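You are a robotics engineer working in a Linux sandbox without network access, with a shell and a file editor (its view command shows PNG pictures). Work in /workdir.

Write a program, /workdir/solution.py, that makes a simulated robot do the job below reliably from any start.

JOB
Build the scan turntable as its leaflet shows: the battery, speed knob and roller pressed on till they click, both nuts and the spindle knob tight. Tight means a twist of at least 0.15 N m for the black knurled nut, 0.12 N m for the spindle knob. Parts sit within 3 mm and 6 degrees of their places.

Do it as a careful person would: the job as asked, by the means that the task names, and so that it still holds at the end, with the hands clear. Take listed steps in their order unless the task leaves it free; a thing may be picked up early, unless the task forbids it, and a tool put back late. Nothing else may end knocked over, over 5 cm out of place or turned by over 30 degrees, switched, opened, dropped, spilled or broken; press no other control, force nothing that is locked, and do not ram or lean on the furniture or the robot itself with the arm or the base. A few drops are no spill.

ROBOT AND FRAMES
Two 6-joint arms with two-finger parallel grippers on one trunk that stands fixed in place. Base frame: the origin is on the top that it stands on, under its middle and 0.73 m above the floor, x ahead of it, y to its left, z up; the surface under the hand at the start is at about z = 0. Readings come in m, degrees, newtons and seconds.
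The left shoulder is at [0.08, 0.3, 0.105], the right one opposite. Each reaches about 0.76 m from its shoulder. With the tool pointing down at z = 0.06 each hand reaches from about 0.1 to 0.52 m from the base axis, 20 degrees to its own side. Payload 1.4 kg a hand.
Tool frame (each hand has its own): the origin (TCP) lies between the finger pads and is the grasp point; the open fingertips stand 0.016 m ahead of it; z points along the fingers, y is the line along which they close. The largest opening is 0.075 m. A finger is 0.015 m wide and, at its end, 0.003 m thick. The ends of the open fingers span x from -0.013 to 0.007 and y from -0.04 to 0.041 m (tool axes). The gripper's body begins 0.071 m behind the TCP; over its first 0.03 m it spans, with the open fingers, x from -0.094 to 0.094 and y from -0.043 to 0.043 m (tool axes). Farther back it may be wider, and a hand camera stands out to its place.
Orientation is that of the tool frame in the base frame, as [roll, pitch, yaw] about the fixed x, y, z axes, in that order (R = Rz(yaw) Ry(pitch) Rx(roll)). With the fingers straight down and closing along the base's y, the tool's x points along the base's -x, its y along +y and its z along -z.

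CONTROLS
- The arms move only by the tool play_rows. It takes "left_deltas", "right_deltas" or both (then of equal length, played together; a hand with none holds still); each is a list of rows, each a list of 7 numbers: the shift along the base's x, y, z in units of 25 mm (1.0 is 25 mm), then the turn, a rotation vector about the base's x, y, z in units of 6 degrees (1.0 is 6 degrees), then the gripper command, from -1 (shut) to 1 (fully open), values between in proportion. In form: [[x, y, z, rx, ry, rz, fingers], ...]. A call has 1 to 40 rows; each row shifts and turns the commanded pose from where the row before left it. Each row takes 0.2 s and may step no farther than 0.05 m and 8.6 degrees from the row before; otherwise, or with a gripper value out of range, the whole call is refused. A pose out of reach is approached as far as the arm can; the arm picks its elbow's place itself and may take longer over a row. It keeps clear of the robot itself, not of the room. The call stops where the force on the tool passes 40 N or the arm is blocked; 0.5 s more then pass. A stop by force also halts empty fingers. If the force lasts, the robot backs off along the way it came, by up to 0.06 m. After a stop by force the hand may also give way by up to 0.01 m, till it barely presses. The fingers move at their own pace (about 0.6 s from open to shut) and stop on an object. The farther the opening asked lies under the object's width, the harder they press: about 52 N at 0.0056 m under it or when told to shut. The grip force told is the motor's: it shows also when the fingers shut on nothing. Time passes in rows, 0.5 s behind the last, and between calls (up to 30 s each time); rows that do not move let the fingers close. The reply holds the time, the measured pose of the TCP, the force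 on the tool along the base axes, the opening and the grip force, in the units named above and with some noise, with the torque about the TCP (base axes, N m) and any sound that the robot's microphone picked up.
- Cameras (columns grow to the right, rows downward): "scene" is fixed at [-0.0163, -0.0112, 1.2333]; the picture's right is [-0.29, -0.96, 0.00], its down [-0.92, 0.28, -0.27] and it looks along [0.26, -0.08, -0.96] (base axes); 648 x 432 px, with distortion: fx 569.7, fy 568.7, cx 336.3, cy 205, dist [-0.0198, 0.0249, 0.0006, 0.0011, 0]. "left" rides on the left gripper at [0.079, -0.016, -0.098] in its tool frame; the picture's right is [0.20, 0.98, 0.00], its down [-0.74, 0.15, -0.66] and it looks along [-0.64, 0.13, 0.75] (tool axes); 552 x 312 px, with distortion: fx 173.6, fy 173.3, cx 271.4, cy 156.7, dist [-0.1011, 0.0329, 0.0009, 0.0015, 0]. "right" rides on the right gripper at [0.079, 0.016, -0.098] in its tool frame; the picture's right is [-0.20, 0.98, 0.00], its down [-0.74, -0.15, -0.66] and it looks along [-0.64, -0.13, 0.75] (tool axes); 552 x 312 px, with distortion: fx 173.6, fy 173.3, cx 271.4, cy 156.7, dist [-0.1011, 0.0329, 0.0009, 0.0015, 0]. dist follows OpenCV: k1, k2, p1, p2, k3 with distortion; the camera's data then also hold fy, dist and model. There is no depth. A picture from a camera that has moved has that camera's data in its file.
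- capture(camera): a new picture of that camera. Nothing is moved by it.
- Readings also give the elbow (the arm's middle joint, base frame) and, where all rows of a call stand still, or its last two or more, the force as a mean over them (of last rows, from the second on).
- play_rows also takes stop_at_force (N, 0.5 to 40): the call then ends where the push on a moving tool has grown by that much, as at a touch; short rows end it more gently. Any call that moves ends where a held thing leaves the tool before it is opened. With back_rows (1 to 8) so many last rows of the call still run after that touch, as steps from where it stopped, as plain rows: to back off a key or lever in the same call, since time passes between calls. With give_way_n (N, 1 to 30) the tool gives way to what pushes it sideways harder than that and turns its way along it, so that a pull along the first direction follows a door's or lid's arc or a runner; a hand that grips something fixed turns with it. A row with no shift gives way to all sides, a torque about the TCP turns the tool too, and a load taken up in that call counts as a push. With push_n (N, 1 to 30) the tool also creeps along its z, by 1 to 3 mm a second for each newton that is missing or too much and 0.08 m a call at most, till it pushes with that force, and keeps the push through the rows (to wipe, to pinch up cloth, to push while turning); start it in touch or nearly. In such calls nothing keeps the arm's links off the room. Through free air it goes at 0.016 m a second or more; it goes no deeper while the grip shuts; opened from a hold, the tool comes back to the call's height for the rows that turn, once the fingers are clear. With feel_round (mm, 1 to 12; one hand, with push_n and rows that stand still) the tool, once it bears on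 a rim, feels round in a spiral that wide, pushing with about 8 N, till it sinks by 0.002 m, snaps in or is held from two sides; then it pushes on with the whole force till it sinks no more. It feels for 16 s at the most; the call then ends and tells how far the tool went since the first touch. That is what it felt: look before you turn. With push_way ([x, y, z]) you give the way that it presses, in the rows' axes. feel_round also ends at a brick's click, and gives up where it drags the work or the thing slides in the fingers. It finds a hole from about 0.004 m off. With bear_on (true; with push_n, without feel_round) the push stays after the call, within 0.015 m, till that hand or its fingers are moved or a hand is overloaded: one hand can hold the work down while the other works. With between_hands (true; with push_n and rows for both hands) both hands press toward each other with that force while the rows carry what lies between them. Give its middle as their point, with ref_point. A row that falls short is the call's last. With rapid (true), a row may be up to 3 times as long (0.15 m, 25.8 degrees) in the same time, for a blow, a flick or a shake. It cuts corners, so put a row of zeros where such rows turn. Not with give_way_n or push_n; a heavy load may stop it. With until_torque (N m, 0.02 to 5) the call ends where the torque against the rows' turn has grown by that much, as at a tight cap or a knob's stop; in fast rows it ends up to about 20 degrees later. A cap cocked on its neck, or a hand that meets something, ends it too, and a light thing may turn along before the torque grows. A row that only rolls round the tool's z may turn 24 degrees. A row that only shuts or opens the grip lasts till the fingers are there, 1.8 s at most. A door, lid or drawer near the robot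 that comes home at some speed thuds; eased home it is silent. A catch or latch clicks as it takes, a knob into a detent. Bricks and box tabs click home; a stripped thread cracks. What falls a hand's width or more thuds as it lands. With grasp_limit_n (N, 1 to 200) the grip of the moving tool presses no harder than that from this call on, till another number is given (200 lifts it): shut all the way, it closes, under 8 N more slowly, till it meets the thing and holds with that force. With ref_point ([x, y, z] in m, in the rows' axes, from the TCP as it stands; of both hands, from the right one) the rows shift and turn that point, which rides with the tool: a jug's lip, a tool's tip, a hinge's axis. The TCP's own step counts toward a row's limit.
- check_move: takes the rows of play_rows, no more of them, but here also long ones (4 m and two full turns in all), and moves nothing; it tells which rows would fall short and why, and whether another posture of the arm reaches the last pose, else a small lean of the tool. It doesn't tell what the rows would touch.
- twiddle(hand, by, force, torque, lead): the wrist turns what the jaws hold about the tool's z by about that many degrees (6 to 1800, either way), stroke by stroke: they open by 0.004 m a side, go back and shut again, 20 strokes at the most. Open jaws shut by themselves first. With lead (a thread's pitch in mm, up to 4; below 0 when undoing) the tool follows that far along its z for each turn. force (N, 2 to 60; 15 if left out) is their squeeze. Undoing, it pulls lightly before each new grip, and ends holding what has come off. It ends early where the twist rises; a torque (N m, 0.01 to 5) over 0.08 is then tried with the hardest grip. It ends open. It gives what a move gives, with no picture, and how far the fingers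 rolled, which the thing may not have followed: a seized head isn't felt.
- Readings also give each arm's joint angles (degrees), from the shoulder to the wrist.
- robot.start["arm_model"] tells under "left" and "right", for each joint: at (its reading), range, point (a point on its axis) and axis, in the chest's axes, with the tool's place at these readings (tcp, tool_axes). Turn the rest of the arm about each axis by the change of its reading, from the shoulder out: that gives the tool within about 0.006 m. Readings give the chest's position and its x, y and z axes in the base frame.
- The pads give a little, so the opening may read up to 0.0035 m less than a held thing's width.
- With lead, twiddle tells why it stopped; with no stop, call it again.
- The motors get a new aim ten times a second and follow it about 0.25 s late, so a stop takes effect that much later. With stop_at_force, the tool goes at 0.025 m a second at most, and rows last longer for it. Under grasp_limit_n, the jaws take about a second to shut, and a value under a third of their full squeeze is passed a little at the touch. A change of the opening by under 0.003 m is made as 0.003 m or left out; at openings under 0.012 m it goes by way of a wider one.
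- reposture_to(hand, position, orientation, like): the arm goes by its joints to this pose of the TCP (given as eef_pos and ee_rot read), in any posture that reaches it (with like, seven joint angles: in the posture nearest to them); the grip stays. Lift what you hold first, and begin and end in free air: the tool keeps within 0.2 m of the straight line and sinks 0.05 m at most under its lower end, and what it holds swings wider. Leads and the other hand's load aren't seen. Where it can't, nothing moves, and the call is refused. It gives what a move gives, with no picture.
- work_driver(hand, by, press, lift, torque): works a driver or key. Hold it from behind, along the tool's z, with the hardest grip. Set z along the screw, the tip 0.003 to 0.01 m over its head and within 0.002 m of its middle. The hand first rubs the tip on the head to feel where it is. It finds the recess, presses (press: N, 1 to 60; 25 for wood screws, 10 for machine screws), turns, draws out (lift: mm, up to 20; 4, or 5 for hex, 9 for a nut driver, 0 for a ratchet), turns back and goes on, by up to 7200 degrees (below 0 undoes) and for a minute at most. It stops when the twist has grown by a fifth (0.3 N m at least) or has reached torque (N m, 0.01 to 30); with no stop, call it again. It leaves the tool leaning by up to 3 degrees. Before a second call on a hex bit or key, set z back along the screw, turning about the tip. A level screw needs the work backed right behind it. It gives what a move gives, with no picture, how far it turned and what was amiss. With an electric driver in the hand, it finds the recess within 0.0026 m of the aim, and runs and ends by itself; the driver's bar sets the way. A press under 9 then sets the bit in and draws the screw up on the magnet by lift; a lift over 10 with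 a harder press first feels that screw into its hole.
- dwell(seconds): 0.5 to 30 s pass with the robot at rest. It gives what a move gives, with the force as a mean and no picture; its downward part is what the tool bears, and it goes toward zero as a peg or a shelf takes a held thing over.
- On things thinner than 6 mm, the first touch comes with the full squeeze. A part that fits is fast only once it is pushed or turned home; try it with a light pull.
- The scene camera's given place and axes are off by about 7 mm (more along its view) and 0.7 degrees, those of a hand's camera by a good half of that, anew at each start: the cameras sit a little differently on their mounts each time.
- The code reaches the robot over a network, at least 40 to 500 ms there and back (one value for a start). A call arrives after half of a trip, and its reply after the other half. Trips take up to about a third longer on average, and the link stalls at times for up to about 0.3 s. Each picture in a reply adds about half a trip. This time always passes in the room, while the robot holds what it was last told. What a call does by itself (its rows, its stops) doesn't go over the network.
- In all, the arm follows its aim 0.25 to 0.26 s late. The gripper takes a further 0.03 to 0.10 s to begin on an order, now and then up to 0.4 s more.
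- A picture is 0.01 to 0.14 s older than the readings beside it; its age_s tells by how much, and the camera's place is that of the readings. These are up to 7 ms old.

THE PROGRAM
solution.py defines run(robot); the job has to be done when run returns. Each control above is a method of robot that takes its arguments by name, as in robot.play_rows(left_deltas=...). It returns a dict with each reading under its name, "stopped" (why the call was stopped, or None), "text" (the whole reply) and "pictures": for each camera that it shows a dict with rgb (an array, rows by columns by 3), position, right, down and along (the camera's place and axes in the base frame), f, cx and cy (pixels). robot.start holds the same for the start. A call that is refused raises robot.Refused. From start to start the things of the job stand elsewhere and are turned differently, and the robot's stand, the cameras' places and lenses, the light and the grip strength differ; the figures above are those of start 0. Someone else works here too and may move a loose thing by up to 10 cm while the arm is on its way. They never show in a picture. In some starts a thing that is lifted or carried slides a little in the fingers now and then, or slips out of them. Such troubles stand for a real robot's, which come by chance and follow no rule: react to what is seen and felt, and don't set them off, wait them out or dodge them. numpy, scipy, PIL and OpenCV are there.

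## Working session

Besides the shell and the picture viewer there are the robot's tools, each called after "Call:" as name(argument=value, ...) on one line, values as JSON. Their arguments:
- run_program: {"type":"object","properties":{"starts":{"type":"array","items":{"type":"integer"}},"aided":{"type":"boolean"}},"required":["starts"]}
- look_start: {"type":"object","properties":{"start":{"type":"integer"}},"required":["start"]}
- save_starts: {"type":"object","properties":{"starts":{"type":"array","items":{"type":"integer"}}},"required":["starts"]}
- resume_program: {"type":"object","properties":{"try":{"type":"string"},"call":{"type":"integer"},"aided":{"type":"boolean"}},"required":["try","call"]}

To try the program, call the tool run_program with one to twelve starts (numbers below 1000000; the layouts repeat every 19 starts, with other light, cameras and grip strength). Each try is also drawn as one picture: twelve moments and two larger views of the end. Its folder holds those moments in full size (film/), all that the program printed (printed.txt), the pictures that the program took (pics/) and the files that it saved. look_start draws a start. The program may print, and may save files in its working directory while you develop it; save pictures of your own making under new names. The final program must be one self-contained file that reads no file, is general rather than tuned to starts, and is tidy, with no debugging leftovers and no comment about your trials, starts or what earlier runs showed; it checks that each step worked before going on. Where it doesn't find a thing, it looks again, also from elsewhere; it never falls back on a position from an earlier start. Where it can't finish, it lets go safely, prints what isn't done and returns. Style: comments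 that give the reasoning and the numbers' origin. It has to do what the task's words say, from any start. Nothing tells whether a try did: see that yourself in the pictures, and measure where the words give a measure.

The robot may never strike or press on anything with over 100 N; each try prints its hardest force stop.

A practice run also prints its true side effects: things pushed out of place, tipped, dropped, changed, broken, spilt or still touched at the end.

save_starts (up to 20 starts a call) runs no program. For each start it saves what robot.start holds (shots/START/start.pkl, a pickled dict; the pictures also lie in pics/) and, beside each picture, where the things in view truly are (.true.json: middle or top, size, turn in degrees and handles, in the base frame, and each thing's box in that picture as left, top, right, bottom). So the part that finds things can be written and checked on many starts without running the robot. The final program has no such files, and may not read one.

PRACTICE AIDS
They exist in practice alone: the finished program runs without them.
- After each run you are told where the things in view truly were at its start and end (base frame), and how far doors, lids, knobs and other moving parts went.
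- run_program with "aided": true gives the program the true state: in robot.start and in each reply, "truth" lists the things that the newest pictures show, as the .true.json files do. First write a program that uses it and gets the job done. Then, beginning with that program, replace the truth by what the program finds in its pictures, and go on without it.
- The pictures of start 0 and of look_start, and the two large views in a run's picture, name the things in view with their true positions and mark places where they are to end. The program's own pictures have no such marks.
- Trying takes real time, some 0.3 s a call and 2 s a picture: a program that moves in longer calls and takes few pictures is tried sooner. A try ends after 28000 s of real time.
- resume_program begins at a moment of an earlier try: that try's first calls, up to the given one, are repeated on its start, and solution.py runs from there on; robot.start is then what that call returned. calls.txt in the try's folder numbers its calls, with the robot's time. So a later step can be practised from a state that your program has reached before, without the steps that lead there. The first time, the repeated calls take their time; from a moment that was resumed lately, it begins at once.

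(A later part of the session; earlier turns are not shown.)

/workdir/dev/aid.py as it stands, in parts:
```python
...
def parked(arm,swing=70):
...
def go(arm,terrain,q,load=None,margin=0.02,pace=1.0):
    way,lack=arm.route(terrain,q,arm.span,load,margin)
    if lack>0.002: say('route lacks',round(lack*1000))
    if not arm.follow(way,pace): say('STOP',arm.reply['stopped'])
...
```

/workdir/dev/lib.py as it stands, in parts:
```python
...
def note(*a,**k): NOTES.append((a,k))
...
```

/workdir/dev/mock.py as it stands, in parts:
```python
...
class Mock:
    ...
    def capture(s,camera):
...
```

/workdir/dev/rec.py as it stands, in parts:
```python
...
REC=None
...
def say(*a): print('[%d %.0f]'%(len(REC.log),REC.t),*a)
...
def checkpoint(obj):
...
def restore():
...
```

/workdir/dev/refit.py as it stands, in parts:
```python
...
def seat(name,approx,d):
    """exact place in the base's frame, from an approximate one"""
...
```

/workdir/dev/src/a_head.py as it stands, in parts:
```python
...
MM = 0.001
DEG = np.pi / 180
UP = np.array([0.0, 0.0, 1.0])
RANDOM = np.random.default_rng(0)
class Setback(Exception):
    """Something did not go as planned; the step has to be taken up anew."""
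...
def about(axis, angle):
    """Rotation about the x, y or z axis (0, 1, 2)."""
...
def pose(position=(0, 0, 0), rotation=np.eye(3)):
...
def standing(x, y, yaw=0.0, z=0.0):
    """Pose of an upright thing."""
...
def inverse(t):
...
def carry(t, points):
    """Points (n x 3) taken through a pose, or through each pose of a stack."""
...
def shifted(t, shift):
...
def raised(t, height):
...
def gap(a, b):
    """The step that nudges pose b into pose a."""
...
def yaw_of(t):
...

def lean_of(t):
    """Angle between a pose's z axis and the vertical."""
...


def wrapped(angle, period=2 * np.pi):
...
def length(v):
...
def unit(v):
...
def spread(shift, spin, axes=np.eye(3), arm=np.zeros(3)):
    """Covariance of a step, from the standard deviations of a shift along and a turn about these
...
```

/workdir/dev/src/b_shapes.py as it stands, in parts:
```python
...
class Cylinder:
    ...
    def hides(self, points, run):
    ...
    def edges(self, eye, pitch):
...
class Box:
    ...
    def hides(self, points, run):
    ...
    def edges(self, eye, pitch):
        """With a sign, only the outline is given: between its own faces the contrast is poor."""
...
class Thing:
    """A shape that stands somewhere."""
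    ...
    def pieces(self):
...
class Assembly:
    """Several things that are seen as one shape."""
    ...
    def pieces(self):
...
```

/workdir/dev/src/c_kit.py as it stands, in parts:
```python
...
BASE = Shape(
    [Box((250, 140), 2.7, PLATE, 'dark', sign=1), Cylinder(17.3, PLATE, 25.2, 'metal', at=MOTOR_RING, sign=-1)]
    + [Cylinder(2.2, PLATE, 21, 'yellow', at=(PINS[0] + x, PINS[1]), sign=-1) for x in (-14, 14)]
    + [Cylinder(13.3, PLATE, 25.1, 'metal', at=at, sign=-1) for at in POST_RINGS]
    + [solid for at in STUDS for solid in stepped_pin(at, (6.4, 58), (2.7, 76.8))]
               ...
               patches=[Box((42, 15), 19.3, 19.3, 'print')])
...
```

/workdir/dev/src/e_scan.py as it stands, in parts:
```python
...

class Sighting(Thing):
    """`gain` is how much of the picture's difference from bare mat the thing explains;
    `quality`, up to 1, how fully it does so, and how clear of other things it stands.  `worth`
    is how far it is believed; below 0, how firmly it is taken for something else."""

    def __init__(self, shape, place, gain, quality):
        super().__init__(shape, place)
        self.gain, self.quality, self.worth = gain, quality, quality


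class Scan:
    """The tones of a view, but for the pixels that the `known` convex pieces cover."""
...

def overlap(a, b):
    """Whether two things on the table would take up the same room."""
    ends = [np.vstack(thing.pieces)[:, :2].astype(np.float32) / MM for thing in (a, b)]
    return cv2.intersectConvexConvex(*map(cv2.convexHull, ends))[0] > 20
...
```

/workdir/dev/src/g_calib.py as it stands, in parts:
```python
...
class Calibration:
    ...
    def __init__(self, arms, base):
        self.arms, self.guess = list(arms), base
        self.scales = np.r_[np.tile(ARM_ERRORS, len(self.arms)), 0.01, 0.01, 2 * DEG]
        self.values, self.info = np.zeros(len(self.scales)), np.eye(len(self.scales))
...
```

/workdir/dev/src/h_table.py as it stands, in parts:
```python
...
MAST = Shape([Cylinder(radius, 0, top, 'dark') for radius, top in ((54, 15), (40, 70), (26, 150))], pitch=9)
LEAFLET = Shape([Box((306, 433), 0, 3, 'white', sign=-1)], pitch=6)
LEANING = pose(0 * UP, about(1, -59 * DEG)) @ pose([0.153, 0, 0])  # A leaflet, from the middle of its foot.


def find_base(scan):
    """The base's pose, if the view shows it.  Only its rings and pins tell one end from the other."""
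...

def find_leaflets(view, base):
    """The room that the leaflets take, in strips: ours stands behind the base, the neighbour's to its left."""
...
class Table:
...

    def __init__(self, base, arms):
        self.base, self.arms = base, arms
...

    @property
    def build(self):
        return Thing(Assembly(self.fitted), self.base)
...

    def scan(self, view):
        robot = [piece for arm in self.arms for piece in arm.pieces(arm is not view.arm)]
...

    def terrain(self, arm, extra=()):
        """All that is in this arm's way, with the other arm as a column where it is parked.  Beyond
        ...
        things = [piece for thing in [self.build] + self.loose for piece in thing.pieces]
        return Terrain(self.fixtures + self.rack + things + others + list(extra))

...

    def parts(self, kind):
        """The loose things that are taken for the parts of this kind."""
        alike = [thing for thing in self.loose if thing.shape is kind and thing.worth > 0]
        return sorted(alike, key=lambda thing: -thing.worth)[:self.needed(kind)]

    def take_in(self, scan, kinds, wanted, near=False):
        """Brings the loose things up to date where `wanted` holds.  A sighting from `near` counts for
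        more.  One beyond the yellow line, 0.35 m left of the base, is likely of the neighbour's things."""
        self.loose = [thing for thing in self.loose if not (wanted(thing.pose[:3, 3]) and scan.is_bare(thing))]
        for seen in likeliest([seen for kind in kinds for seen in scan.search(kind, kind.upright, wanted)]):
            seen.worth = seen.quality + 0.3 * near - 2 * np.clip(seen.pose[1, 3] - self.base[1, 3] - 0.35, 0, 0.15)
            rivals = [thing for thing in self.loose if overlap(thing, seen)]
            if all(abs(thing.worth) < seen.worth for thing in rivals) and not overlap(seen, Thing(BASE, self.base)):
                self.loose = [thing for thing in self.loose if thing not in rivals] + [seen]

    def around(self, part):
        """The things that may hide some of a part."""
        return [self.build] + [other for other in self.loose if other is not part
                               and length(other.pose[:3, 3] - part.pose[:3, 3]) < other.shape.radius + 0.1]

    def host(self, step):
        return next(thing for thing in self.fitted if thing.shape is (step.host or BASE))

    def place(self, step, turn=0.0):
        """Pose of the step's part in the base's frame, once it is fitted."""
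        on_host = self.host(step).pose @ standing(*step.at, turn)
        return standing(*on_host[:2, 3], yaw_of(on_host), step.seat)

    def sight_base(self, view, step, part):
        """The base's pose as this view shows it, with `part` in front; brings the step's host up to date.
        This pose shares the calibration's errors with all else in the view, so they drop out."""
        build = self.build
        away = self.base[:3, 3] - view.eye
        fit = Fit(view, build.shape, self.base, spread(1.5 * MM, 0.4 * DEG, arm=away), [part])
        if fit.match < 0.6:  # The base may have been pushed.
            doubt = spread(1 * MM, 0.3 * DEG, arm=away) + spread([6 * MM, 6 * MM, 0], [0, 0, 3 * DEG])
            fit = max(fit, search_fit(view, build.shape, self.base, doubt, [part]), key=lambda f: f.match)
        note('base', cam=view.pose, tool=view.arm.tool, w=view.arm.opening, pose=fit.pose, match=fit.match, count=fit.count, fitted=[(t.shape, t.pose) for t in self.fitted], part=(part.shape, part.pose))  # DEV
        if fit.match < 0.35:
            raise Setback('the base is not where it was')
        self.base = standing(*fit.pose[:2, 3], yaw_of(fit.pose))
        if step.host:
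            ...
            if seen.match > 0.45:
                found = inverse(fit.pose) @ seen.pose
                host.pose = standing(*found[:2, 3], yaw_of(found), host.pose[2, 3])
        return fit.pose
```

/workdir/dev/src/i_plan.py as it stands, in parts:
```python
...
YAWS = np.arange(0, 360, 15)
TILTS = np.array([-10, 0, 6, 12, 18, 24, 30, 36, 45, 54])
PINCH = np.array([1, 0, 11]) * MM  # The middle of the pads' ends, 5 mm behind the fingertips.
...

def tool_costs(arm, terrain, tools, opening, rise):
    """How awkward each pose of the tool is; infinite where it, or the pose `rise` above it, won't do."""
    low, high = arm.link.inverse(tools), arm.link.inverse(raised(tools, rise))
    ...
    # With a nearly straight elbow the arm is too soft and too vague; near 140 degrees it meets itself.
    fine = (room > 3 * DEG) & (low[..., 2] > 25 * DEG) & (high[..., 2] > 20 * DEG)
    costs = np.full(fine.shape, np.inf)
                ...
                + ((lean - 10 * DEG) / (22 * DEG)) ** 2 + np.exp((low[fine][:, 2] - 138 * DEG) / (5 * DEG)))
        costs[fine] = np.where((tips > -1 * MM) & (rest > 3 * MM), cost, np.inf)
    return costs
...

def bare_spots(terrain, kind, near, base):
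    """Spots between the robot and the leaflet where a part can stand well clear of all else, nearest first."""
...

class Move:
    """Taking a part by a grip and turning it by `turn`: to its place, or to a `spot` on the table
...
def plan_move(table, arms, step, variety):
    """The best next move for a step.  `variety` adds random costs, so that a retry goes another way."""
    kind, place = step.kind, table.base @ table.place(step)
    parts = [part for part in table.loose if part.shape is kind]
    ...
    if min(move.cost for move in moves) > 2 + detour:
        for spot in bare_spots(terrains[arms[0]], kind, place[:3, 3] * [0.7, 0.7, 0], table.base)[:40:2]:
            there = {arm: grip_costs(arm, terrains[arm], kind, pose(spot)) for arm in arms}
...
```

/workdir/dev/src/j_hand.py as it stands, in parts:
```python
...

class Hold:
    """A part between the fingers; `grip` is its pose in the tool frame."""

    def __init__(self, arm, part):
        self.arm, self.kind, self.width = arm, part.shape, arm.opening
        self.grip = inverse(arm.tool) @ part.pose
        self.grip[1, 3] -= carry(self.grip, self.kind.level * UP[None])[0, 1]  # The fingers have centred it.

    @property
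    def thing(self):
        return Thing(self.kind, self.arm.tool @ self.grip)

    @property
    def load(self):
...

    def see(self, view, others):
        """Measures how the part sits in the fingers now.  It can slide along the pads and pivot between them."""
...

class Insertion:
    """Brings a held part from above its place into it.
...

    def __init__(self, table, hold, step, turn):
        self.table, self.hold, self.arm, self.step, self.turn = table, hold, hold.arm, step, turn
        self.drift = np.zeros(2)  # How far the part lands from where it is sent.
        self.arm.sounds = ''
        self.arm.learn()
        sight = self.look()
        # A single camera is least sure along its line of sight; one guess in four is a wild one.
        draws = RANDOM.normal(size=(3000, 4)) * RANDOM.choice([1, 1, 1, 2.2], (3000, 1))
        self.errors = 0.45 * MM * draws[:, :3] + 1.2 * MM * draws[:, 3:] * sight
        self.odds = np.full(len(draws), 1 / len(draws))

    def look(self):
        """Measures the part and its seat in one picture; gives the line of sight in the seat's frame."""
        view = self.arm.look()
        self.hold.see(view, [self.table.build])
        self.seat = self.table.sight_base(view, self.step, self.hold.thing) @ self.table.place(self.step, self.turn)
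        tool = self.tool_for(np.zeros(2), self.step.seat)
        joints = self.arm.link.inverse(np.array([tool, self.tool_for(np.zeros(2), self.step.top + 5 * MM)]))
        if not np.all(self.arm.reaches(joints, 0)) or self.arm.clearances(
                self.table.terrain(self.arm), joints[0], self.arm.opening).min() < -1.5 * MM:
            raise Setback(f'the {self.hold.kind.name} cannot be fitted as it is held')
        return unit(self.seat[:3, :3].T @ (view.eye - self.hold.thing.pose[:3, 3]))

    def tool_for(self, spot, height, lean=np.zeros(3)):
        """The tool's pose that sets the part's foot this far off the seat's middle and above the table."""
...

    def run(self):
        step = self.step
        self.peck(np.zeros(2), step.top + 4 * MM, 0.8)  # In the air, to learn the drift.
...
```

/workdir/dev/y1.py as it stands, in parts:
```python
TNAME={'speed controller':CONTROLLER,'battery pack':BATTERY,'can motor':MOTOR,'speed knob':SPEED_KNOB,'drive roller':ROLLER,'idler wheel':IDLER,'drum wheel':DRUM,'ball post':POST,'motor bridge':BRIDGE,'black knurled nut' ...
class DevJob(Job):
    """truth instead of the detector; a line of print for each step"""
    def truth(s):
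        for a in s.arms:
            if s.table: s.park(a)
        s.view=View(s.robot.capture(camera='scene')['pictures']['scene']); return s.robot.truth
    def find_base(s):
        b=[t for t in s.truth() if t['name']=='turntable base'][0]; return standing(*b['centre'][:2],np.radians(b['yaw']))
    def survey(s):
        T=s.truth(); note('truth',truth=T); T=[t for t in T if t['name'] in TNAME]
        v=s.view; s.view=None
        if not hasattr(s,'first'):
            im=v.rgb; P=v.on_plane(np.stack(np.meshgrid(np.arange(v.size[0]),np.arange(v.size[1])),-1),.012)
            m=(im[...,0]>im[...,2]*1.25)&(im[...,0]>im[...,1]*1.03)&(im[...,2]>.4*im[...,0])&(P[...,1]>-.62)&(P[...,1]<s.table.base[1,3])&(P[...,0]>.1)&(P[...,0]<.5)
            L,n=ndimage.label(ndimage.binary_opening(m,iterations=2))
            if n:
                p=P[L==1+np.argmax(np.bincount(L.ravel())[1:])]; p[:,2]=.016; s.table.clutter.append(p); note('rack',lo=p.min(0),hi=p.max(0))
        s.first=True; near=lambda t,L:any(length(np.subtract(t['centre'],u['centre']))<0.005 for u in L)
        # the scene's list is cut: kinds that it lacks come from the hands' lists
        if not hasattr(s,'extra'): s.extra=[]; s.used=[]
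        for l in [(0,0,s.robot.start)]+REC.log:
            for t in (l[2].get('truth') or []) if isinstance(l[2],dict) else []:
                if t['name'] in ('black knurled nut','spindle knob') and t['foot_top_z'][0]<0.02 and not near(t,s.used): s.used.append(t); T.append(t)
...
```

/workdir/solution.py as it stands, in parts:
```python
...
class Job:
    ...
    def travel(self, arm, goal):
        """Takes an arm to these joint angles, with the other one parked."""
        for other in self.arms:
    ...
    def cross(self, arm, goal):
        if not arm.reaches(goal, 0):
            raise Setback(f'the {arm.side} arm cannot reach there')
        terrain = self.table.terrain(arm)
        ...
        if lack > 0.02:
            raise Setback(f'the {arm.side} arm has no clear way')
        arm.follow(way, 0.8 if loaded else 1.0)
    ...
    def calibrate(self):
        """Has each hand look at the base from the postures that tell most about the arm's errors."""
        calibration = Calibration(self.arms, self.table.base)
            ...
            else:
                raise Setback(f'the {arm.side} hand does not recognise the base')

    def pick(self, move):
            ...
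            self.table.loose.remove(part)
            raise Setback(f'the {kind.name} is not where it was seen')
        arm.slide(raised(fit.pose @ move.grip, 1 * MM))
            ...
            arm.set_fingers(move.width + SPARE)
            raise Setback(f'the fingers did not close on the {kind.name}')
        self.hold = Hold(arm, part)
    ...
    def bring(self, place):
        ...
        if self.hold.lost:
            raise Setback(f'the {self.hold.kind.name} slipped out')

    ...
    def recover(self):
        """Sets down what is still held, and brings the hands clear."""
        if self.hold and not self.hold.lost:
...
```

```bash
cd /workdir/dev; cp -r src src_ctx5; python - <<'EOF'
def sub(p,a,b,n=1):
    s=open(p).read(); assert s.count(a)>=1,(p,a); open(p,'w').write(s.replace(a,b) if n==0 else s.replace(a,b,n))
def between(p,a,b,new):
    s=open(p).read(); i=s.index(a); j=s.index(b,i) if b else len(s); open(p,'w').write(s[:i]+new+s[j:])
# ---- scan
p='src/e_scan.py'
between(p,'class Sighting','class Scan','''class Sighting(Thing):
    """`gain` is how much of the picture's difference from bare mat the thing explains;
    `quality`, up to 1, how fully it does so, and how clear of other things it stands.  `worth`
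    is how far it is believed, and `doubt` the covariance of its pose once its edges were fitted."""

    def __init__(self, shape, place, gain=0.0, quality=0.5):
        super().__init__(shape, place)
        self.gain, self.quality, self.worth, self.doubt = gain, quality, quality, None


''')
sub(p,'''

def overlap(a, b):''','''
    def strangers(self, things):
        """Blocks over the patches that are neither mat, nor the yellow line, nor one of these things.
        Larger patches than the platter's are floor or wall."""
        labels = ndimage.label(ndimage.binary_opening((self.open > self.mat) & (self.tones[..., 2] > -0.4), np.ones((3, 3))))[0]
        for thing in things:
            pixels = np.clip(self.view.project(np.vstack(thing.pieces)), 0, self.view.size - 1).astype(int)
            labels[np.isin(labels, labels[pixels[:, 1], pixels[:, 0]])] = 0
        patches = [np.argwhere(labels == label)[:, ::-1] for label in np.unique(labels)[1:]]
        return [self.view.on_plane(pixels, 10 * MM) + 15 * MM * UP for pixels in patches if 20 < len(pixels) < 4000]


def overlap(a, b):''')
# ---- table
p='src/h_table.py'
between(p,'def find_base','def find_leaflets','''SMALL_PARTS = [kind for kind in KINDS if kind.radius < 0.017]  # From above they look much alike.
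SURE = 1.0  # A sighting is worth more than this once a hand's camera has made out its edges.


def find_base(scan, shape):
    """The pose of the base (of this shape, with what is fitted to it), if the view shows it.  Only its
    rings and pins tell one end from the other: 0.76 or more of the edges match, against under 0.5."""
    ahead = lambda p: (p[..., 0] > 0.1) & (p[..., 0] < 0.65) & (np.abs(p[..., 1]) < 0.55)
    doubt = spread([4 * MM, 4 * MM, 8 * MM], [0.7 * DEG, 0.7 * DEG, 4 * DEG])
    fits = [search_fit(scan.view, shape, seen.pose @ standing(0, 0, half), doubt) for half in (0, np.pi)
            for seen in likeliest(scan.search(BASE, standing(0, 0, np.arange(0, 180, 10) * DEG), ahead, 128, 0.25))[:3]]
    best = max(fits, key=lambda fit: fit.match, default=None)
    note('find_base', fits=[(f.match, f.pose) for f in fits])  # DEV
    return levelled(best.pose) if best and best.match > 0.55 else None


''')
sub(p,'pitch=6)\nLEANING = pose(0 * UP, about(1, -59 * DEG)) @ pose([0.153, 0, 0])  # A leaflet, from the middle of its foot.\n\n\n','pitch=6)\nLEANING = pose(0 * UP, about(1, -59 * DEG)) @ pose([0.153, 0, 0])  # A leaflet, from the middle of its foot.\n')
between(p,'    def __init__(self, base, arms):','    @property\n    def build','''    def __init__(self, arms):
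        self.arms, self.base = arms, None
        self.fitted, self.loose = [Thing(BASE, np.eye(4))], []
        self.fixtures, self.rack, self.clutter = MAST.pieces, [], []
        self.overview = None  # The scan of the scene camera's last picture.
        self.mistakes = []    # Sightings that a closer look did not bear out.

''')
between(p,'    def scan(self, view):','    def terrain','''    def scan(self, view, with_build=False):
        """A scan in which the robot and the fixtures are left out, and mostly the build too."""
        robot = [piece for arm in self.arms for piece in arm.pieces(arm is not view.arm)]
        return Scan(view, self.fixtures + self.rack + robot + ([] if with_build else self.build.pieces))

''')
sub(p,'self.fixtures + self.rack + things + others','self.fixtures + self.rack + self.clutter + things + others')
between(p,'    def parts(self, kind):','    def around','''    def parts(self, kind):
        """The loose things that are taken for the parts of this kind."""
        alike = [thing for thing in self.loose if thing.shape is kind and thing.worth > 0.2]
        return sorted(alike, key=lambda thing: -thing.worth)[:self.needed(kind)]

    def foreign(self, place):
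        """A malus for what lies beyond the yellow line, 0.35 m left of the base, among the neighbour's things."""
        return 2 * np.clip(place[1, 3] - self.base[1, 3] - 0.38, 0, 0.1)

    def take_in(self, scan, wanted):
        """Where `wanted` holds, forgets the things that are gone and searches by colour for the kinds
        that are not yet accounted for.  Gives the new sightings."""
        self.loose = [thing for thing in self.loose if not (wanted(thing.pose[:3, 3]) and scan.is_bare(thing))]
        kinds = [kind for kind in KINDS if sum(part.worth > SURE for part in self.parts(kind)) < self.needed(kind)]
        new = []
        for seen in likeliest([seen for kind in kinds for seen in scan.search(kind, kind.upright, wanted)]):
            mistaken = sum(old.shape is seen.shape and overlap(old, seen) for old in self.mistakes)
            seen.worth = max(0.01, seen.quality - 0.3 * mistaken - self.foreign(seen.pose))
            rivals = [thing for thing in self.loose if overlap(thing, seen)]
            if all(thing.worth < seen.worth for thing in rivals) and not overlap(seen, Thing(BASE, self.base)):
                self.loose = [thing for thing in self.loose if thing not in rivals] + [seen]
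                new.append(seen)
        return new

    def take_stock(self, view):
        """Brings all that is loose up to date from a picture of the scene camera."""
        self.overview = self.scan(view)
        self.take_in(self.overview, self.is_ours)
        self.clutter = [piece for piece in self.overview.strangers(self.loose) if self.is_ours(piece.mean(0))]
        note('stock', cam=view.pose, loose=[(t.shape, t.pose, t.worth) for t in self.loose], clutter=[c.mean(0) for c in self.clutter])  # DEV

    def identify(self, scan, thing):
        """Tells by its edges and colours in a hand's picture what a thing is, and just where.  The right
        kind has 0.6 to 0.95 of its edges matched."""
        view, others, options = scan.view, self.around(thing), []
        if len(view.edge_marks(thing.shape, thing.pose, others)[0]) < 0.5 * len(thing.edges(view.eye)):
            return
        for kind in SMALL_PARTS if thing.shape in SMALL_PARTS else [thing.shape]:
            doubt = spread(np.array([5, 5, 1.5]) * MM, np.array([0.3, 0.3, 0.01 if kind.period == 15 else 9]) * DEG)
            fit = search_fit(view, kind, thing.pose, doubt, others)
            colour = max([-0.5] + [seen.quality for seen in scan.match(kind, fit.pose, 2)])
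            options.append((fit.match + colour + 0.1 * (kind is thing.shape), kind, fit))
        score, kind, fit = max(options, key=lambda option: option[0])
        note('ident', was=thing.shape, worth=thing.worth, kind=kind, score=score, match=fit.match, pose=fit.pose, guess=thing.pose, cam=view.pose, tool=view.arm.tool, w=view.arm.opening)  # DEV
        if min(fit.match, score - 0.15) - self.foreign(fit.pose) > 0.58:
            thing.shape, thing.pose, thing.doubt = kind, fit.pose, fit.doubt
            thing.worth = SURE + fit.match - self.foreign(fit.pose)
            self.loose = [other for other in self.loose if other is thing or not overlap(other, thing)]
            self.clutter = [piece for piece in self.clutter if length(piece.mean(0) - fit.pose[:3, 3]) > kind.radius + 0.02]
        else:
            thing.worth = 0.0
            self.mistakes.append(copy.copy(thing))

    def examine(self, view, centre):
        """Brings the things around a point up to date from a hand's picture: colours propose, edges confirm."""
        scan = self.scan(view)
        wanted = lambda points: (length(points[..., :2] - centre[:2]) < 0.12) & self.is_ours(points)
        for thing in [thing for thing in self.loose if wanted(thing.pose[:3, 3])]:
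            self.identify(scan, thing)
        for thing in self.take_in(scan, wanted):
            self.identify(scan, thing)

    def hiding_places(self):
        """Where to look for a part: first at what has not been made out, then all over the table."""
        odd = [piece.mean(0) for piece in self.clutter] + [t.pose[:3, 3] for t in self.loose if t.worth < SURE]
        grid = [np.array([x, self.base[1, 3] + y, 0]) for x in (0.08, 0.22, 0.36, 0.5) for y in np.arange(-0.45, 0.5, 0.15)]
        places = []
        for place in sorted(odd, key=lambda p: self.foreign(pose(p))) + sorted(grid, key=lambda p: p[0]):
            if all(length(place - other) > 0.06 for other in places):
                places.append(place * [1, 1, 0])
        return places

    def bare_spots(self, terrain, kind, near):
        """Spots between the robot and the leaflet where a part can stand well clear of all else, nearest first."""
        spots = [np.array([x, y, 0]) for x in np.arange(0.18, 0.47, 0.035) for y in np.arange(-0.42, 0.3, 0.035)]
        spots = [spot for spot in spots if spot[1] < self.base[1, 3] + 0.3 and terrain.is_bare(spot, kind.radius + 0.018)
                 and self.overview.is_bare(Thing(kind, pose(spot)), 0.9)]
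        return sorted(spots, key=lambda spot: length(spot - near))

''')
sub(p,"standing(*on_host[:2, 3], yaw_of(on_host), step.seat)","levelled(on_host, step.seat)")
sub(p,"standing(*fit.pose[:2, 3], yaw_of(fit.pose))","levelled(fit.pose)")
sub(p,'''                found = inverse(fit.pose) @ seen.pose
                host.pose = standing(*found[:2, 3], yaw_of(found), host.pose[2, 3])
''','''                host.pose = levelled(inverse(fit.pose) @ seen.pose, host.pose[2, 3])
''')
sub(p,'''        on_host = self.host(step).pose @ standing(*step.at, turn)
        return levelled(on_host, step.seat)''','''        return levelled(self.host(step).pose @ standing(*step.at, turn), step.seat)''')
sub('src/a_head.py','def lean_of(t):','''def levelled(t, z=0.0):
    """The upright pose at this height that is nearest to a pose."""
    return standing(*t[:2, 3], yaw_of(t), z)


def lean_of(t):''') if 'def lean_of' in open('src/a_head.py').read() else None
sub('src/g_calib.py','0.01, 0.01, 2 * DEG]','0.015, 0.015, 2 * DEG]')
# ---- plan
p='src/i_plan.py'
sub(p,'TILTS = np.array([-10,','TILTS = np.array([-30, -20, -10,')
between(p,'def bare_spots','class Move','')
between(p,'    kind, place = step.kind, table.base @ table.place(step)','    noise =','''    kind, place, parts = step.kind, table.base @ table.place(step), table.parts(step.kind)
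''')
sub(p,"bare_spots(terrains[arms[0]], kind, place[:3, 3] * [0.7, 0.7, 0], table.base)","table.bare_spots(terrains[arms[0]], kind, place[:3, 3] * [0.7, 0.7, 0])")
EOF
grep -n "def levelled" src/*.py; cat > t46.py <<'EOF'
from t31 import *
r=Rb(9); arms=[Arm(r,d) for d in('left','right')]; tb=Table(arms); tb.base=standing(.35,-.1,-1.57)
for a in arms:
    ter=tb.terrain(a); c=grip_costs(a,ter,BRIDGE,standing(.185,.269,72*DEG))[:,np.isin(YAWS,list(BRIDGE.grips))]; print(a.side,c.T)
# share of random places/yaws near the arms that have any grip
for k in BRIDGE,BATTERY,ROLLER,PLATTER,POST:
    bad=[]; ter={a:tb.terrain(a) for a in arms}
    for i in range(300):
        p=standing(RANDOM.uniform(.05,.55),RANDOM.uniform(-.62,.33),RANDOM.uniform(0,6.3))
        if not all(t.is_bare(p[:3,3],k.radius+.015) for t in ter.values()): continue
        tb.loose=[Thing(k,p)]; c=min((grip_costs(a,tb.terrain(a),k,p)+np.where(np.isin(YAWS,list(k.grips)),0,np.inf)).min() for a in arms); tb.loose=[]
        if not np.isfinite(c): bad.append('%.0f,%.0f'%tuple(p[:2,3]*1e3))
    print(k.name,bad)
EOF
python t46.py
```

```text
src/a_head.py:89:def levelled(t, z=0.0):
left [[ inf  inf  inf  inf  inf  inf  inf  inf  inf  inf  inf  inf]
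 [2.3  1.56  inf  inf  inf  inf  inf  inf  inf  inf  inf  inf]]
right [[inf inf inf inf inf inf inf inf inf inf inf inf]
 [inf inf inf inf inf inf inf inf inf inf inf inf]]
bridge []
battery []
roller []
platter []
ball post []
```

```bash
cd /workdir/dev; cat > ed.py <<'EOF'
def sub(p,a,b,n=1):
    p='/workdir/dev/'+p; s=open(p).read(); assert s.count(a)>=1,(p,a); open(p,'w').write(s.replace(a,b) if n==0 else s.replace(a,b,n))
def between(p,a,b,new):
    p='/workdir/dev/'+p; s=open(p).read(); i=s.index(a); j=s.index(b,i) if b else len(s); open(p,'w').write(s[:i]+new+s[j:])
EOF
python - <<'EOF'
from ed import *
p='src/j_hand.py'
between(p,'class Hold:','    @property\n    def thing','''class Hold:
    """A part between the fingers; `grip` is its pose in the tool frame.  Against the dark base the
    edges of dark parts mislead, so the grip is measured over the mat, at the part's `origin`."""

    def __init__(self, arm, part):
        self.arm, self.kind, self.width, self.origin = arm, part.shape, arm.opening, part.pose
        # The fingers have centred the part, and squared it if it has flat sides.
        self.grip = inverse(arm.tool) @ part.pose
        if len(self.kind.grips) < len(YAWS):
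            self.grip = self.grip @ standing(0, 0, wrapped(np.arctan2(-self.grip[1, 0], self.grip[1, 1]), np.pi / 2))
        self.grip[1, 3] -= carry(self.grip, self.kind.level * UP[None])[0, 1]

''')
between(p,'    def see(self, view, others):','class Insertion','''    def fits(self, view, others):
        """Two fits of the part: as if it sat as before, and as if it had slid along the pads or pivoted between them."""
        tool, guess = self.arm.tool, self.thing.pose
        axes, arm = tool[:3, :3], guess[:3, 3] - carry(tool, PINCH[None])[0]
        stayed = Fit(view, self.kind, guess, spread(np.array([1, 0.4, 0.7]) * MM, np.array([0.4, 0.5, 0.8]) * DEG, axes, arm), others)
        doubt = spread(np.array([3, 0.5, 4]) * MM, np.array([1.5, 7, 2]) * DEG, axes, arm)
        slid = search_fit(view, self.kind, guess, doubt, others) if stayed.match < 0.85 else stayed
        note('held', kind=self.kind, cam=view.pose, tool=tool, w=self.arm.opening, pose=stayed.pose, slid=slid.pose, guess=guess, m0=stayed.match, match=slid.match)  # DEV
        if self.lost:
            raise Setback(f'the {self.kind.name} slipped out')
        return stayed, slid

    def measure(self, others):
        """Measures how the part sits in the fingers now."""
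        stayed, slid = self.fits(self.arm.look(), others)
        fit = slid if slid.match > stayed.match + 0.08 else stayed
        if fit.match < 0.3:
            raise Setback(f'the {self.kind.name} is not in the fingers as it was')
        self.grip = inverse(self.arm.tool) @ fit.pose


''')
between(p,'    def __init__(self, table, hold, step, turn):\n        self.table, self.hold','    def tool_for','''    def __init__(self, table, hold, step, turn):
        self.table, self.hold, self.arm, self.step, self.turn = table, hold, hold.arm, step, turn
        self.drift = np.zeros(2)  # How far the part lands from where it is sent.
        self.arm.sounds = ''
        self.arm.learn()
        view = self.arm.look()
        stayed, slid = hold.fits(view, [table.build])
        self.in_doubt = slid.match > stayed.match + 0.15 and length(gap(slid.pose, stayed.pose)[:3]) > 1.5 * MM
        self.sight_seat(view)
        # A single camera is least sure along its line of sight; one guess in four is a wild one.
        sight = unit(self.seat[:3, :3].T @ (view.eye - hold.thing.pose[:3, 3]))
        draws = RANDOM.normal(size=(3000, 4)) * RANDOM.choice([1, 1, 1, 2.2], (3000, 1))
        self.errors = 0.45 * MM * draws[:, :3] + 1.2 * MM * draws[:, 3:] * sight
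        self.odds = np.full(len(draws), 1 / len(draws))

    def sight_seat(self, view):
        self.seat = self.table.sight_base(view, self.step, self.hold.thing) @ self.table.place(self.step, self.turn)
        tool = self.tool_for(np.zeros(2), self.step.seat)
        joints = self.arm.link.inverse(np.array([tool, self.tool_for(np.zeros(2), self.step.top + 5 * MM)]))
        if not np.all(self.arm.reaches(joints, 0)) or self.arm.clearances(
                self.table.terrain(self.arm), joints[0], self.arm.opening).min() < -1.5 * MM:
            raise Setback(f'the {self.hold.kind.name} cannot be fitted as it is held')

''')
between(p,'    def run(self):\n        step = self.step',None,'''    def run(self, tries):
        """Tells whether the part went in; if not, it is left in the air."""
        step = self.step
        self.peck(np.zeros(2), step.top + 4 * MM, 0.8)  # In the air, to learn the drift.
        idle = self.arm.force[2]
        if step.finish == 'screw':
            # A thread takes a nut in by only 3 mm; to tell that, its top is felt first, well off the hole.
            self.peck(6.5 * MM * (self.seat[:3, :3].T @ self.arm.tool[:3, 1])[:2], step.rim - self.PUSH, 0.3)
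            self.missed(self.where())
        entry = 1.7 * MM if step.finish == 'screw' else min(3.5 * MM, (step.rim - step.seat) / 2)
        for _ in range(tries):
            self.peck(self.best_spot(), step.rim - self.PUSH, 0.35)
            if self.hold.lost:
                raise Setback(f'the {self.hold.kind.name} slipped out')
            if self.clicked:
                return True
            if self.height > step.rim - entry:
                self.missed(self.where())
            elif step.finish == 'screw' or (self.sink(step.seat + 3 * MM) and self.press(idle)
                                            if step.finish == 'click' else self.sink(step.seat)):
                return True
        self.arm.slide(raised(self.arm.sent, self.arm.held_up + step.top + 8 * MM - self.where()[2]))
        return False


class Tightening:
    """Screws down a part that sits on its thread, by strokes about the thread's axis.  The tool
    mostly leans, so the robot's own twiddling, which turns about the tool's axis, would not do."""

    PITCH = 1 * MM
    TIGHT = 0.27  # N m: well over the 0.15 asked for, as the reading is good to 0.06.

    def __init__(self, table, hold, step, turn):
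        self.table, self.hold, self.arm, self.step, self.turn = table, hold, hold.arm, step, turn
        self.base = table.sight_base(self.arm.look(), step, hold.thing)
        self.top = (inverse(self.base) @ hold.thing.pose)[2, 3]
        self.turned, self.idle = 0.0, []

    def postures(self, angles, sunk=0.0):
        """Joint angles that turn the part by these angles from how it was set on."""
        height = max(self.step.seat, self.top - self.PITCH * self.turned / (2 * np.pi)) - sunk
        places = standing(*self.table.place(self.step)[:2, 3], self.turn + angles, height)
        return self.arm.link.inverse(self.base @ places @ inverse(self.hold.grip))

    def span(self):
        """The angles of the longest stroke that the arm and the room allow."""
        angles = np.arange(70, -71, -5) * DEG
        low = np.nan_to_num(self.postures(angles, self.top - self.step.seat))
        fine = np.isfinite(tool_costs(self.arm, self.table.terrain(self.arm), self.arm.link.forward(low),
                                      self.hold.width + 10 * MM, 8 * MM))
        middle = len(angles) // 2
        return angles[middle + 1 - np.logical_and.accumulate(fine[middle::-1]).sum():
                      middle + np.logical_and.accumulate(fine[middle:]).sum()]

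    @property
    def angle(self):
        return wrapped(yaw_of(inverse(self.base) @ self.hold.thing.pose) - self.turn)

    @property
    def twist(self):
        """The torque beyond what the joints' friction shows in a free stroke."""
        return self.arm.torque[2] - np.clip(np.median(self.idle or [0.1]), 0, 0.3)

    def stroke(self, angles):
        """Turns the part through these angles, pushing it lightly down; tells whether it got tight.
        Near the end the twist grows by 0.012 N m a degree, so there it goes by small steps."""
        start = self.angle
        while len(angles) and self.twist < self.TIGHT:
            path = angles[:1] if self.twist > 0.1 else angles
            stop = self.arm.attempt(self.postures(path, 2 * MM), 0.8, until_torque=0.3)
            angles = angles[1:][angles[1:] < self.angle] if stop else angles[len(path):]
            note('stroke', stop=stop, T=self.arm.torque[2], F=self.arm.force, reached=self.angle, at=(inverse(self.base @ self.table.place(self.step)) @ self.hold.thing.pose)[:3, 3], w=self.arm.opening)  # DEV
        self.turned += max(0.0, start - self.angle)
        if self.twist < 0.1:
            self.idle.append(self.arm.torque[2])
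        return self.twist >= self.TIGHT

    def take_anew(self, angles, look):
        """Lets go, turns the hand back to the first of these angles, and grips again."""
        arm, hold = self.arm, self.hold
        here = self.angle
        arm.goal, arm.span = arm.joints, hold.width + 10 * MM
        arm.follow([arm.goal] * 2 + [*self.postures(np.r_[here, angles[angles > here][::-1]])], 0.8)
        if look:
            self.base = self.table.sight_base(arm.look(), self.step, Thing(hold.kind, self.table.base @ self.table.place(self.step)))
            arm.follow(self.postures(angles[:1]))
        arm.settle(PINCH, 1.5 * MM)
        arm.set_fingers(0)
        if hold.lost:
            raise Setback(f'the {hold.kind.name} is not on its thread')

    def run(self):
        """A twist counts as tight only if it comes again with the next grip."""
        angles = self.span()
        if len(angles) < 6:
            raise Setback(f'there is no room to turn the {self.hold.kind.name}')
        was_tight = self.stroke(angles[angles < 0])
        for count in range(1, 100):
            self.take_anew(angles, count % 5 == 0)
            before = self.turned
            tight = self.stroke(angles[1:])
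            if tight and was_tight and self.turned - before < 45 * DEG:
                return
            if self.turned > 11 * 2 * np.pi:  # The threads have about six turns.
                break
            was_tight = tight
        raise Setback(f'the {self.hold.kind.name} does not get tight')
''')
EOF
cat > src/k_job.py <<'EOF'


# ---------------------------------------------------------------------------
# The job.
# ---------------------------------------------------------------------------

OVER_PARTS = 0.085  # With the TCP this high, the fingers pass over any loose part, wherever it is.


class Job:
    def __init__(self, robot):
        self.robot, self.arms = robot, [Arm(robot, side) for side in ('left', 'right')]
        self.table, self.hold, self.done = Table(self.arms), None, 0
        self.scene_error = np.eye(4)  # From where the scene camera is said to be to where it is.

    # Getting about.

    def travel(self, arm, goal):
        """Takes an arm to these joint angles, with the other one parked."""
        for other in self.arms:
            if other is not arm:
                self.park(other)
        self.cross(arm, goal)

    def cross(self, arm, goal):
        if not arm.reaches(goal, 0):
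            raise Setback(f'the {arm.side} arm cannot reach there')
        load = self.hold.load if self.hold and self.hold.arm is arm else np.zeros((0, 3))
        floor = OVER_PARTS + max(0.0, (load @ arm.tool[2, :3]).min(initial=0) * -1 - 0.02)
        way, lack = arm.route(self.table.terrain(arm), goal, load, floor)
        if lack > 3 * MM: say('route lacks', round(lack * 1e3))  # DEV
        if lack > 0.02:
            raise Setback(f'the {arm.side} arm has no clear way')
        arm.follow(way, 0.8 if len(load) else 1.0)

    def park(self, arm):
        if length(arm.goal - PARKED) > 5 * DEG:
            self.cross(arm, PARKED)

    # Looking.

    def overlook(self):
        """A picture of the scene camera, with the arms out of its way."""
        for arm in self.arms:
            self.park(arm)
        view = View(self.robot.capture(camera='scene')['pictures']['scene'])
        view.pose = self.scene_error @ view.told
        return view

    def outlooks(self):
        """Pictures of the table: the scene camera's, then the hands', as each raised arm swings over it."""
        yield self.overlook()
        for arm in self.arms:
            for swing in 70, 95, 120, 45:
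                arm.follow(PARKED + swing * DEG * np.eye(6)[0], 1.0)
                yield arm.look()
            arm.follow(PARKED, 1.0)
        yield self.overlook()

    def locate_base(self):
        for view in self.outlooks():
            base = find_base(self.table.scan(view, with_build=True), Assembly(self.table.fitted))
            if base is not None:
                self.table.base = base
                return
        raise Setback('the base is nowhere to be seen')

    def vantages(self, arm, target, distances, margin):
        """Postures, in random order and above all loose parts, from which a hand looks down at a point."""
        terrain = self.table.terrain(arm, [block((0, 600), (-700, 700), (0, 55))])
        postures, cameras = arm.vantages(terrain, target, distances, margin)
        eyes = cameras[:, :3, 3]
        return RANDOM.permutation(postures[(unit(eyes - target)[:, 2] > 0.5) & ~self.table.build.hides(eyes, target)])

    def peer(self, target):
        """A picture of a point by the nearer hand that can see it, or None."""
        for arm in sorted(self.arms, key=lambda arm: length(arm.link.points[0] - target)):
            for joints in self.vantages(arm, target, (0.16, 0.2, 0.25), 0.015)[:1]:
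                self.travel(arm, joints)
                return arm.look()

    def calibrate(self):
        """Has each hand look at the base from the postures that tell most about the arm's errors."""
        calibration = Calibration(self.arms, self.table.base)
        for arm in self.arms:
            seen = 0
            for _ in range(14):
                # Until the first pictures are in, the hand may be 2 cm from where it is reckoned.
                distances, margin = ((0.25, 0.29, 0.33), 0.03) if seen < 2 else ((0.18, 0.23, 0.29), 0.015)
                postures = self.vantages(arm, raised(self.table.base, 0.03)[:3, 3], distances, margin)[:60]
                self.travel(arm, max(postures, key=lambda joints: calibration.gain(arm, joints), default=PARKED))
                seen += calibration.learn(arm.look())
                self.table.base = calibration.base()
                if seen == 8:
                    break
            else:
                raise Setback(f'the {arm.side} hand does not recognise the base')

    def get_bearings(self):
        """Finds the base and the fixtures, and calibrates the arms and then the scene camera on the base."""
        self.locate_base()
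        first = self.table.base
        self.table.chart(self.overlook())
        self.calibrate()
        view, base = self.overlook(), self.table.base
        # The scene camera's given pose is off by about 7 mm and 0.7 degrees.
        fit = search_fit(view, BASE, base, spread(8 * MM, 0.7 * DEG, arm=base[:3, 3] - view.eye))
        note('scene', match=fit.match, pose=fit.pose, first=first, base=base)  # DEV
        if fit.match < 0.55 or length(view.project(np.array([fit.pose[:3, 3], first[:3, 3]])).ptp(0)) > 4:
            raise Setback('the base was moved during calibration')
        self.scene_error = base @ inverse(fit.pose)
        view.pose = self.scene_error @ view.told
        self.table.chart(view)

    def survey(self, kind):
        """Brings the table up to date, and hunts with the hands for a part of this kind if none shows."""
        table, view = self.table, self.overlook()
        if Fit(table.scan(view, with_build=True).view, table.build.shape, table.base, spread(2 * MM, 0.5 * DEG)).match < 0.45:
            self.locate_base()
        table.take_stock(view)
        for target in table.hiding_places():
            if table.parts(kind):
                return
            view = self.peer(target)
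            if view:
                table.examine(view, target)
        if not table.parts(kind):
            raise Setback(f'no loose {kind.name} is to be seen')

    # Handling.

    def pick(self, move):
        arm, part, kind, table = move.arm, move.part, move.part.shape, self.table
        arm.span, rise = min(WIDEST, move.width + SPARE), headroom(kind, part.pose)
        self.travel(arm, arm.lifted(arm.link.inverse(raised(part.pose @ move.grip, rise)), OVER_PARTS))
        arm.learn()
        table.examine(arm.look(), part.pose[:3, 3])
        if part not in table.parts(kind) or part.worth < SURE:
            raise Setback(f'the {kind.name} is not where it was seen')
        if not np.isfinite(tool_costs(arm, table.terrain(arm), (part.pose @ move.grip)[None], arm.span, rise, 2 * MM)[0]):
            raise Setback(f'there is no room for this grip on the {kind.name}')
        way = [raised(part.pose @ move.grip, rise)]
        for _ in range(3):
            arm.slide(*way, raised(part.pose @ move.grip, 1 * MM))
            arm.settle(PINCH, 1.3 * MM)
            # The second view comes from another side, and so mends the first one's error in depth.
            view = arm.look()
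            fit = search_fit(view, kind, part.pose, part.doubt + spread(0.7 * MM, 0.2 * DEG), table.around(part))
            note('low', kind=kind, cam=view.pose, tool=arm.tool, w=arm.opening, pose=fit.pose, guess=part.pose, match=fit.match)  # DEV
            if fit.match < 0.4:
                raise Setback(f'the {kind.name} is not between the fingers')
            way, off, part.pose = [], length(gap(fit.pose, part.pose)[:2]), fit.pose
            if off < 2 * MM:
                break
        arm.set_fingers(0)
        # The pads give by up to 3.5 mm.
        if not -4.5 * MM < arm.opening - move.width < 2.5 * MM:
            arm.set_fingers(move.width + SPARE)
            raise Setback(f'the fingers did not close on the {kind.name}')
        self.hold = Hold(arm, part)
        table.loose.remove(part)
        arm.rise(15 * MM)
        self.hold.measure([table.build])

    def bring(self, place, height=0.0):
        """Takes the held part to this pose, or above it if the TCP is to be at this height."""
        arm = self.hold.arm
        self.travel(arm, arm.lifted(arm.link.inverse(place @ inverse(self.hold.grip)), height))
        if self.hold.lost:
            raise Setback(f'the {self.hold.kind.name} slipped out')

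    def let_go(self):
        hold, arm, self.hold = self.hold, self.hold.arm, None
        clear = headroom(hold.kind, hold.thing.pose)
        arm.relax()
        arm.set_fingers(hold.width + 12 * MM)
        arm.rise(clear)

    def set_down(self, place):
        arm = self.hold.arm
        self.bring(raised(place, 20 * MM))
        arm.learn()
        self.hold.measure([self.table.build])
        arm.slide(raised(place, 2 * MM) @ inverse(self.hold.grip))
        for _ in range(4):
            if arm.held_up < 4 * MM:
                arm.slide(raised(arm.sent, -4 * MM))
        self.table.loose.append(Sighting(self.hold.kind, levelled(self.hold.thing.pose), quality=SURE))
        self.let_go()

    def insert(self, step, turn):
        hold, table = self.hold, self.table
        for attempt, tries in enumerate((8, 14, 24)):
            if attempt:  # The part may have shifted in the fingers.
                self.bring(raised(hold.origin, 20 * MM))
                hold.measure([table.build])
            above = lambda: raised(table.base @ table.place(step, turn), step.top - step.seat + 10 * MM)
            # A first look from above all pins tells whether the base is still where it was.
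            self.bring(above(), 0.15)
            table.sight_base(hold.arm.look(), step, hold.thing)
            self.bring(above())
            insertion = Insertion(table, hold, step, turn)
            if (attempt or not insertion.in_doubt) and insertion.run(tries):
                return
        raise Setback(f'the {hold.kind.name} does not go into its place')

    def inspect(self, arm, step, place):
        """Looks whether a part sits in its place: with the hand that has left it, and in doubt from elsewhere."""
        for attempt in range(3):
            top = raised(self.table.base @ place, step.kind.height)[:3, 3]
            view = self.peer(top) if attempt else arm.look()
            if not view:
                continue
            base = self.table.sight_base(view, step, Thing(step.kind, self.table.base @ place))
            others = [Thing(Assembly(self.table.fitted), base)]
            seated = Fit(view, step.kind, base @ place, spread(0.6 * MM, 1 * DEG), others)
            astray = search_fit(view, step.kind, base @ place, spread(6 * MM, 3 * DEG), others)
            note('inspect', kind=step.kind, cam=view.pose, tool=view.arm.tool, w=view.arm.opening, pose=seated.pose, off=gap(astray.pose, base @ place), match=seated.match, m1=astray.match, count=seated.count, place=place)  # DEV
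            if seated.match > max(0.45, astray.match - 0.12):
                return True
        if astray.match > 0.55:
            self.table.loose.append(Sighting(step.kind, astray.pose))
        return False

    def fit(self, step, turn):
        hold = self.hold
        self.insert(step, turn)
        felt = step.finish == 'screw' or 'snap' in hold.arm.sounds
        if step.finish == 'screw':
            self.hold = None  # It must not be lifted any more.
            Tightening(self.table, hold, step, turn).run()
            self.hold = hold
        self.let_go()
        place = self.table.place(step, turn)
        if not felt and not self.inspect(hold.arm, step, place):
            raise Setback(f'the {step.kind.name} does not sit in its place')
        self.table.fitted.append(Thing(step.kind, place))

    def put_back(self):
        """Sets the held part down where it came from, or else on the nearest bare spot."""
        arm, hold = self.hold.arm, self.hold
        arm.rise(hold.kind.height + 0.03)
        terrain, origin = self.table.terrain(arm), hold.origin[:3, 3]
        spots = [origin] * int(origin[2] < 5 * MM) + self.table.bare_spots(terrain, hold.kind, origin)
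        for spot in spots:
            places = standing(*spot[:2], yaw_of(hold.origin) + YAWS * DEG)
            costs = tool_costs(arm, terrain, places @ inverse(hold.grip), hold.width + 12 * MM, 0.025)
            if costs.min() < 9:
                return self.set_down(places[np.argmin(costs)])
        raise Setback(f'there is no room to set the {hold.kind.name} down')

    def recover(self):
        """Sets down what is still held, and brings the hands clear."""
        if self.hold and not self.hold.lost:
            self.put_back()
        self.hold = None
        for arm in self.arms:
            if length(arm.goal - PARKED) > 5 * DEG:
                arm.relax()
                arm.set_fingers(max(arm.span, arm.opening + 10 * MM))
                arm.rise(0.03)
                self.park(arm)

    def persist(self, action, tries):
        """Runs an action till it gives True, with the count of the setbacks so far as its argument."""
        setbacks, tidy = 0, True
        for _ in range(tries):
            try:
                if not tidy:
                    self.recover()
                tidy = True
                if action(setbacks):
                    return
            except (Setback, self.robot.Refused) as setback:
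                print(f'Trying anew: {setback}.')
                note('setback', text=str(setback), tb=traceback.format_exc())  # DEV
                setbacks, tidy = setbacks + 1, False
        raise Setback('there were too many setbacks')

    def advance(self, step, setbacks):
        """Makes one move for a step; tells whether that completed it."""
        self.survey(step.kind)
        move = plan_move(self.table, self.arms, step, 0.4 * setbacks)
        note('move', kind=step.kind, arm=move.arm.side, cost=move.cost, spot=move.spot, grip=move.grip, turn=move.turn, pose=move.part.pose)  # DEV
        self.pick(move)
        if move.spot is None:
            self.fit(step, move.turn)
        else:
            self.set_down(pose(move.spot, about(2, move.turn)))
        return move.spot is None

    def prepare(self):
        for arm in self.arms:
            arm.follow([arm.lifted(arm.joints, 0.22), PARKED], 1.0)
        self.persist(lambda setbacks: self.get_bearings() or True, 3)

    def work(self, step):
        self.persist(lambda setbacks: self.advance(step, setbacks), 12)

    def run(self):
        self.prepare()
        for step in STEPS:
            self.work(step)
            self.done += 1
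        for arm in self.arms:
            self.park(arm)


def run(robot):
    Job(robot).run()
EOF
python - <<'EOF'
from ed import *
sub('src/k_job.py',"length(view.project(np.array([fit.pose[:3, 3], first[:3, 3]])).ptp(0)) > 4","length(np.subtract(*view.project(np.array([fit.pose, first])[:, :3, 3]))) > 4")
sub('src/k_job.py',"OVER_PARTS + max(0.0, (load @ arm.tool[2, :3]).min(initial=0) * -1 - 0.02)","OVER_PARTS + np.max(-load @ arm.tool[2, :3] - 0.02, initial=0)")
sub('src/i_plan.py','''def tool_costs(arm, terrain, tools, opening, rise):
    """How awkward each pose of the tool is; infinite where it, or the pose `rise` above it, won't do."""''','''def tool_costs(arm, terrain, tools, opening, rise, leeway=0.0):
    """How awkward each pose of the tool is; infinite where it, or the pose `rise` above it, won't do.
    A pose that was chosen before is given some `leeway`, for what a closer look has shifted."""''')
sub('src/i_plan.py','''    fine = (room > 3 * DEG) & (low[..., 2] > 25 * DEG) & (high[..., 2] > 20 * DEG)''','''    slack = 1000 * leeway * DEG
    fine = (room > 3 * DEG - slack) & (low[..., 2] > 25 * DEG - 4 * slack) & (high[..., 2] > 20 * DEG - 4 * slack)''')
sub('src/i_plan.py',"(tips > -1 * MM) & (rest > 3 * MM)","(tips > -1 * MM - leeway) & (rest > 3 * MM - leeway)")
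open('y1.py','w').write('''TNAME={'speed controller':CONTROLLER,'battery pack':BATTERY,'can motor':MOTOR,'speed knob':SPEED_KNOB,'drive roller':ROLLER,'idler wheel':IDLER,'drum wheel':DRUM,'ball post':POST,'motor bridge':BRIDGE,'black knurled nut':NUT,'scan platter':PLATTER,'spindle knob':SPINDLE_KNOB,'marker peg':PEG}
class DevJob(Job):
    """checkpoints, and a line of print for each step"""
    def work(s,step):
        checkpoint(s); n=len(REC.notes); c=len(REC.log)
        try: super().work(step)
        finally: print(summary(step,REC.notes[n:],len(REC.log)-c,c+BASECALL),end='; ')
    def run(s):
        if not STATE: s.prepare()
        for step in STEPS[s.done:LAST]: s.work(step); s.done+=1
        checkpoint(s); s.overlook()
def summary(step,N,calls,c):
    g=lambda t:[n for n in N if n['tag']==t]; o='%d %s %s p%d'%(c,step.kind.name[-4:],''.join(n['arm'][0] for n in g('move')),len(g('peck'))-1)
    if g('sink') and g('sink')[-1]['rocks']: o+=' r%d'%g('sink')[-1]['rocks']
    if g('stroke'): o+=' s%d T%.2f'%(len(g('stroke')),g('stroke')[-1]['T'])
    if g('inspect'): o+=' m'+','.join('%.0f'%(i['match']*100) for i in g('inspect'))
    return o
LAST=99
def run(robot):
    s=restore() if STATE else DevJob(robot); s.robot=robot
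    for a in s.arms: a.robot=robot
    s.run()
''')
EOF
python build.py y1.py
```

```text
2137 lines
```

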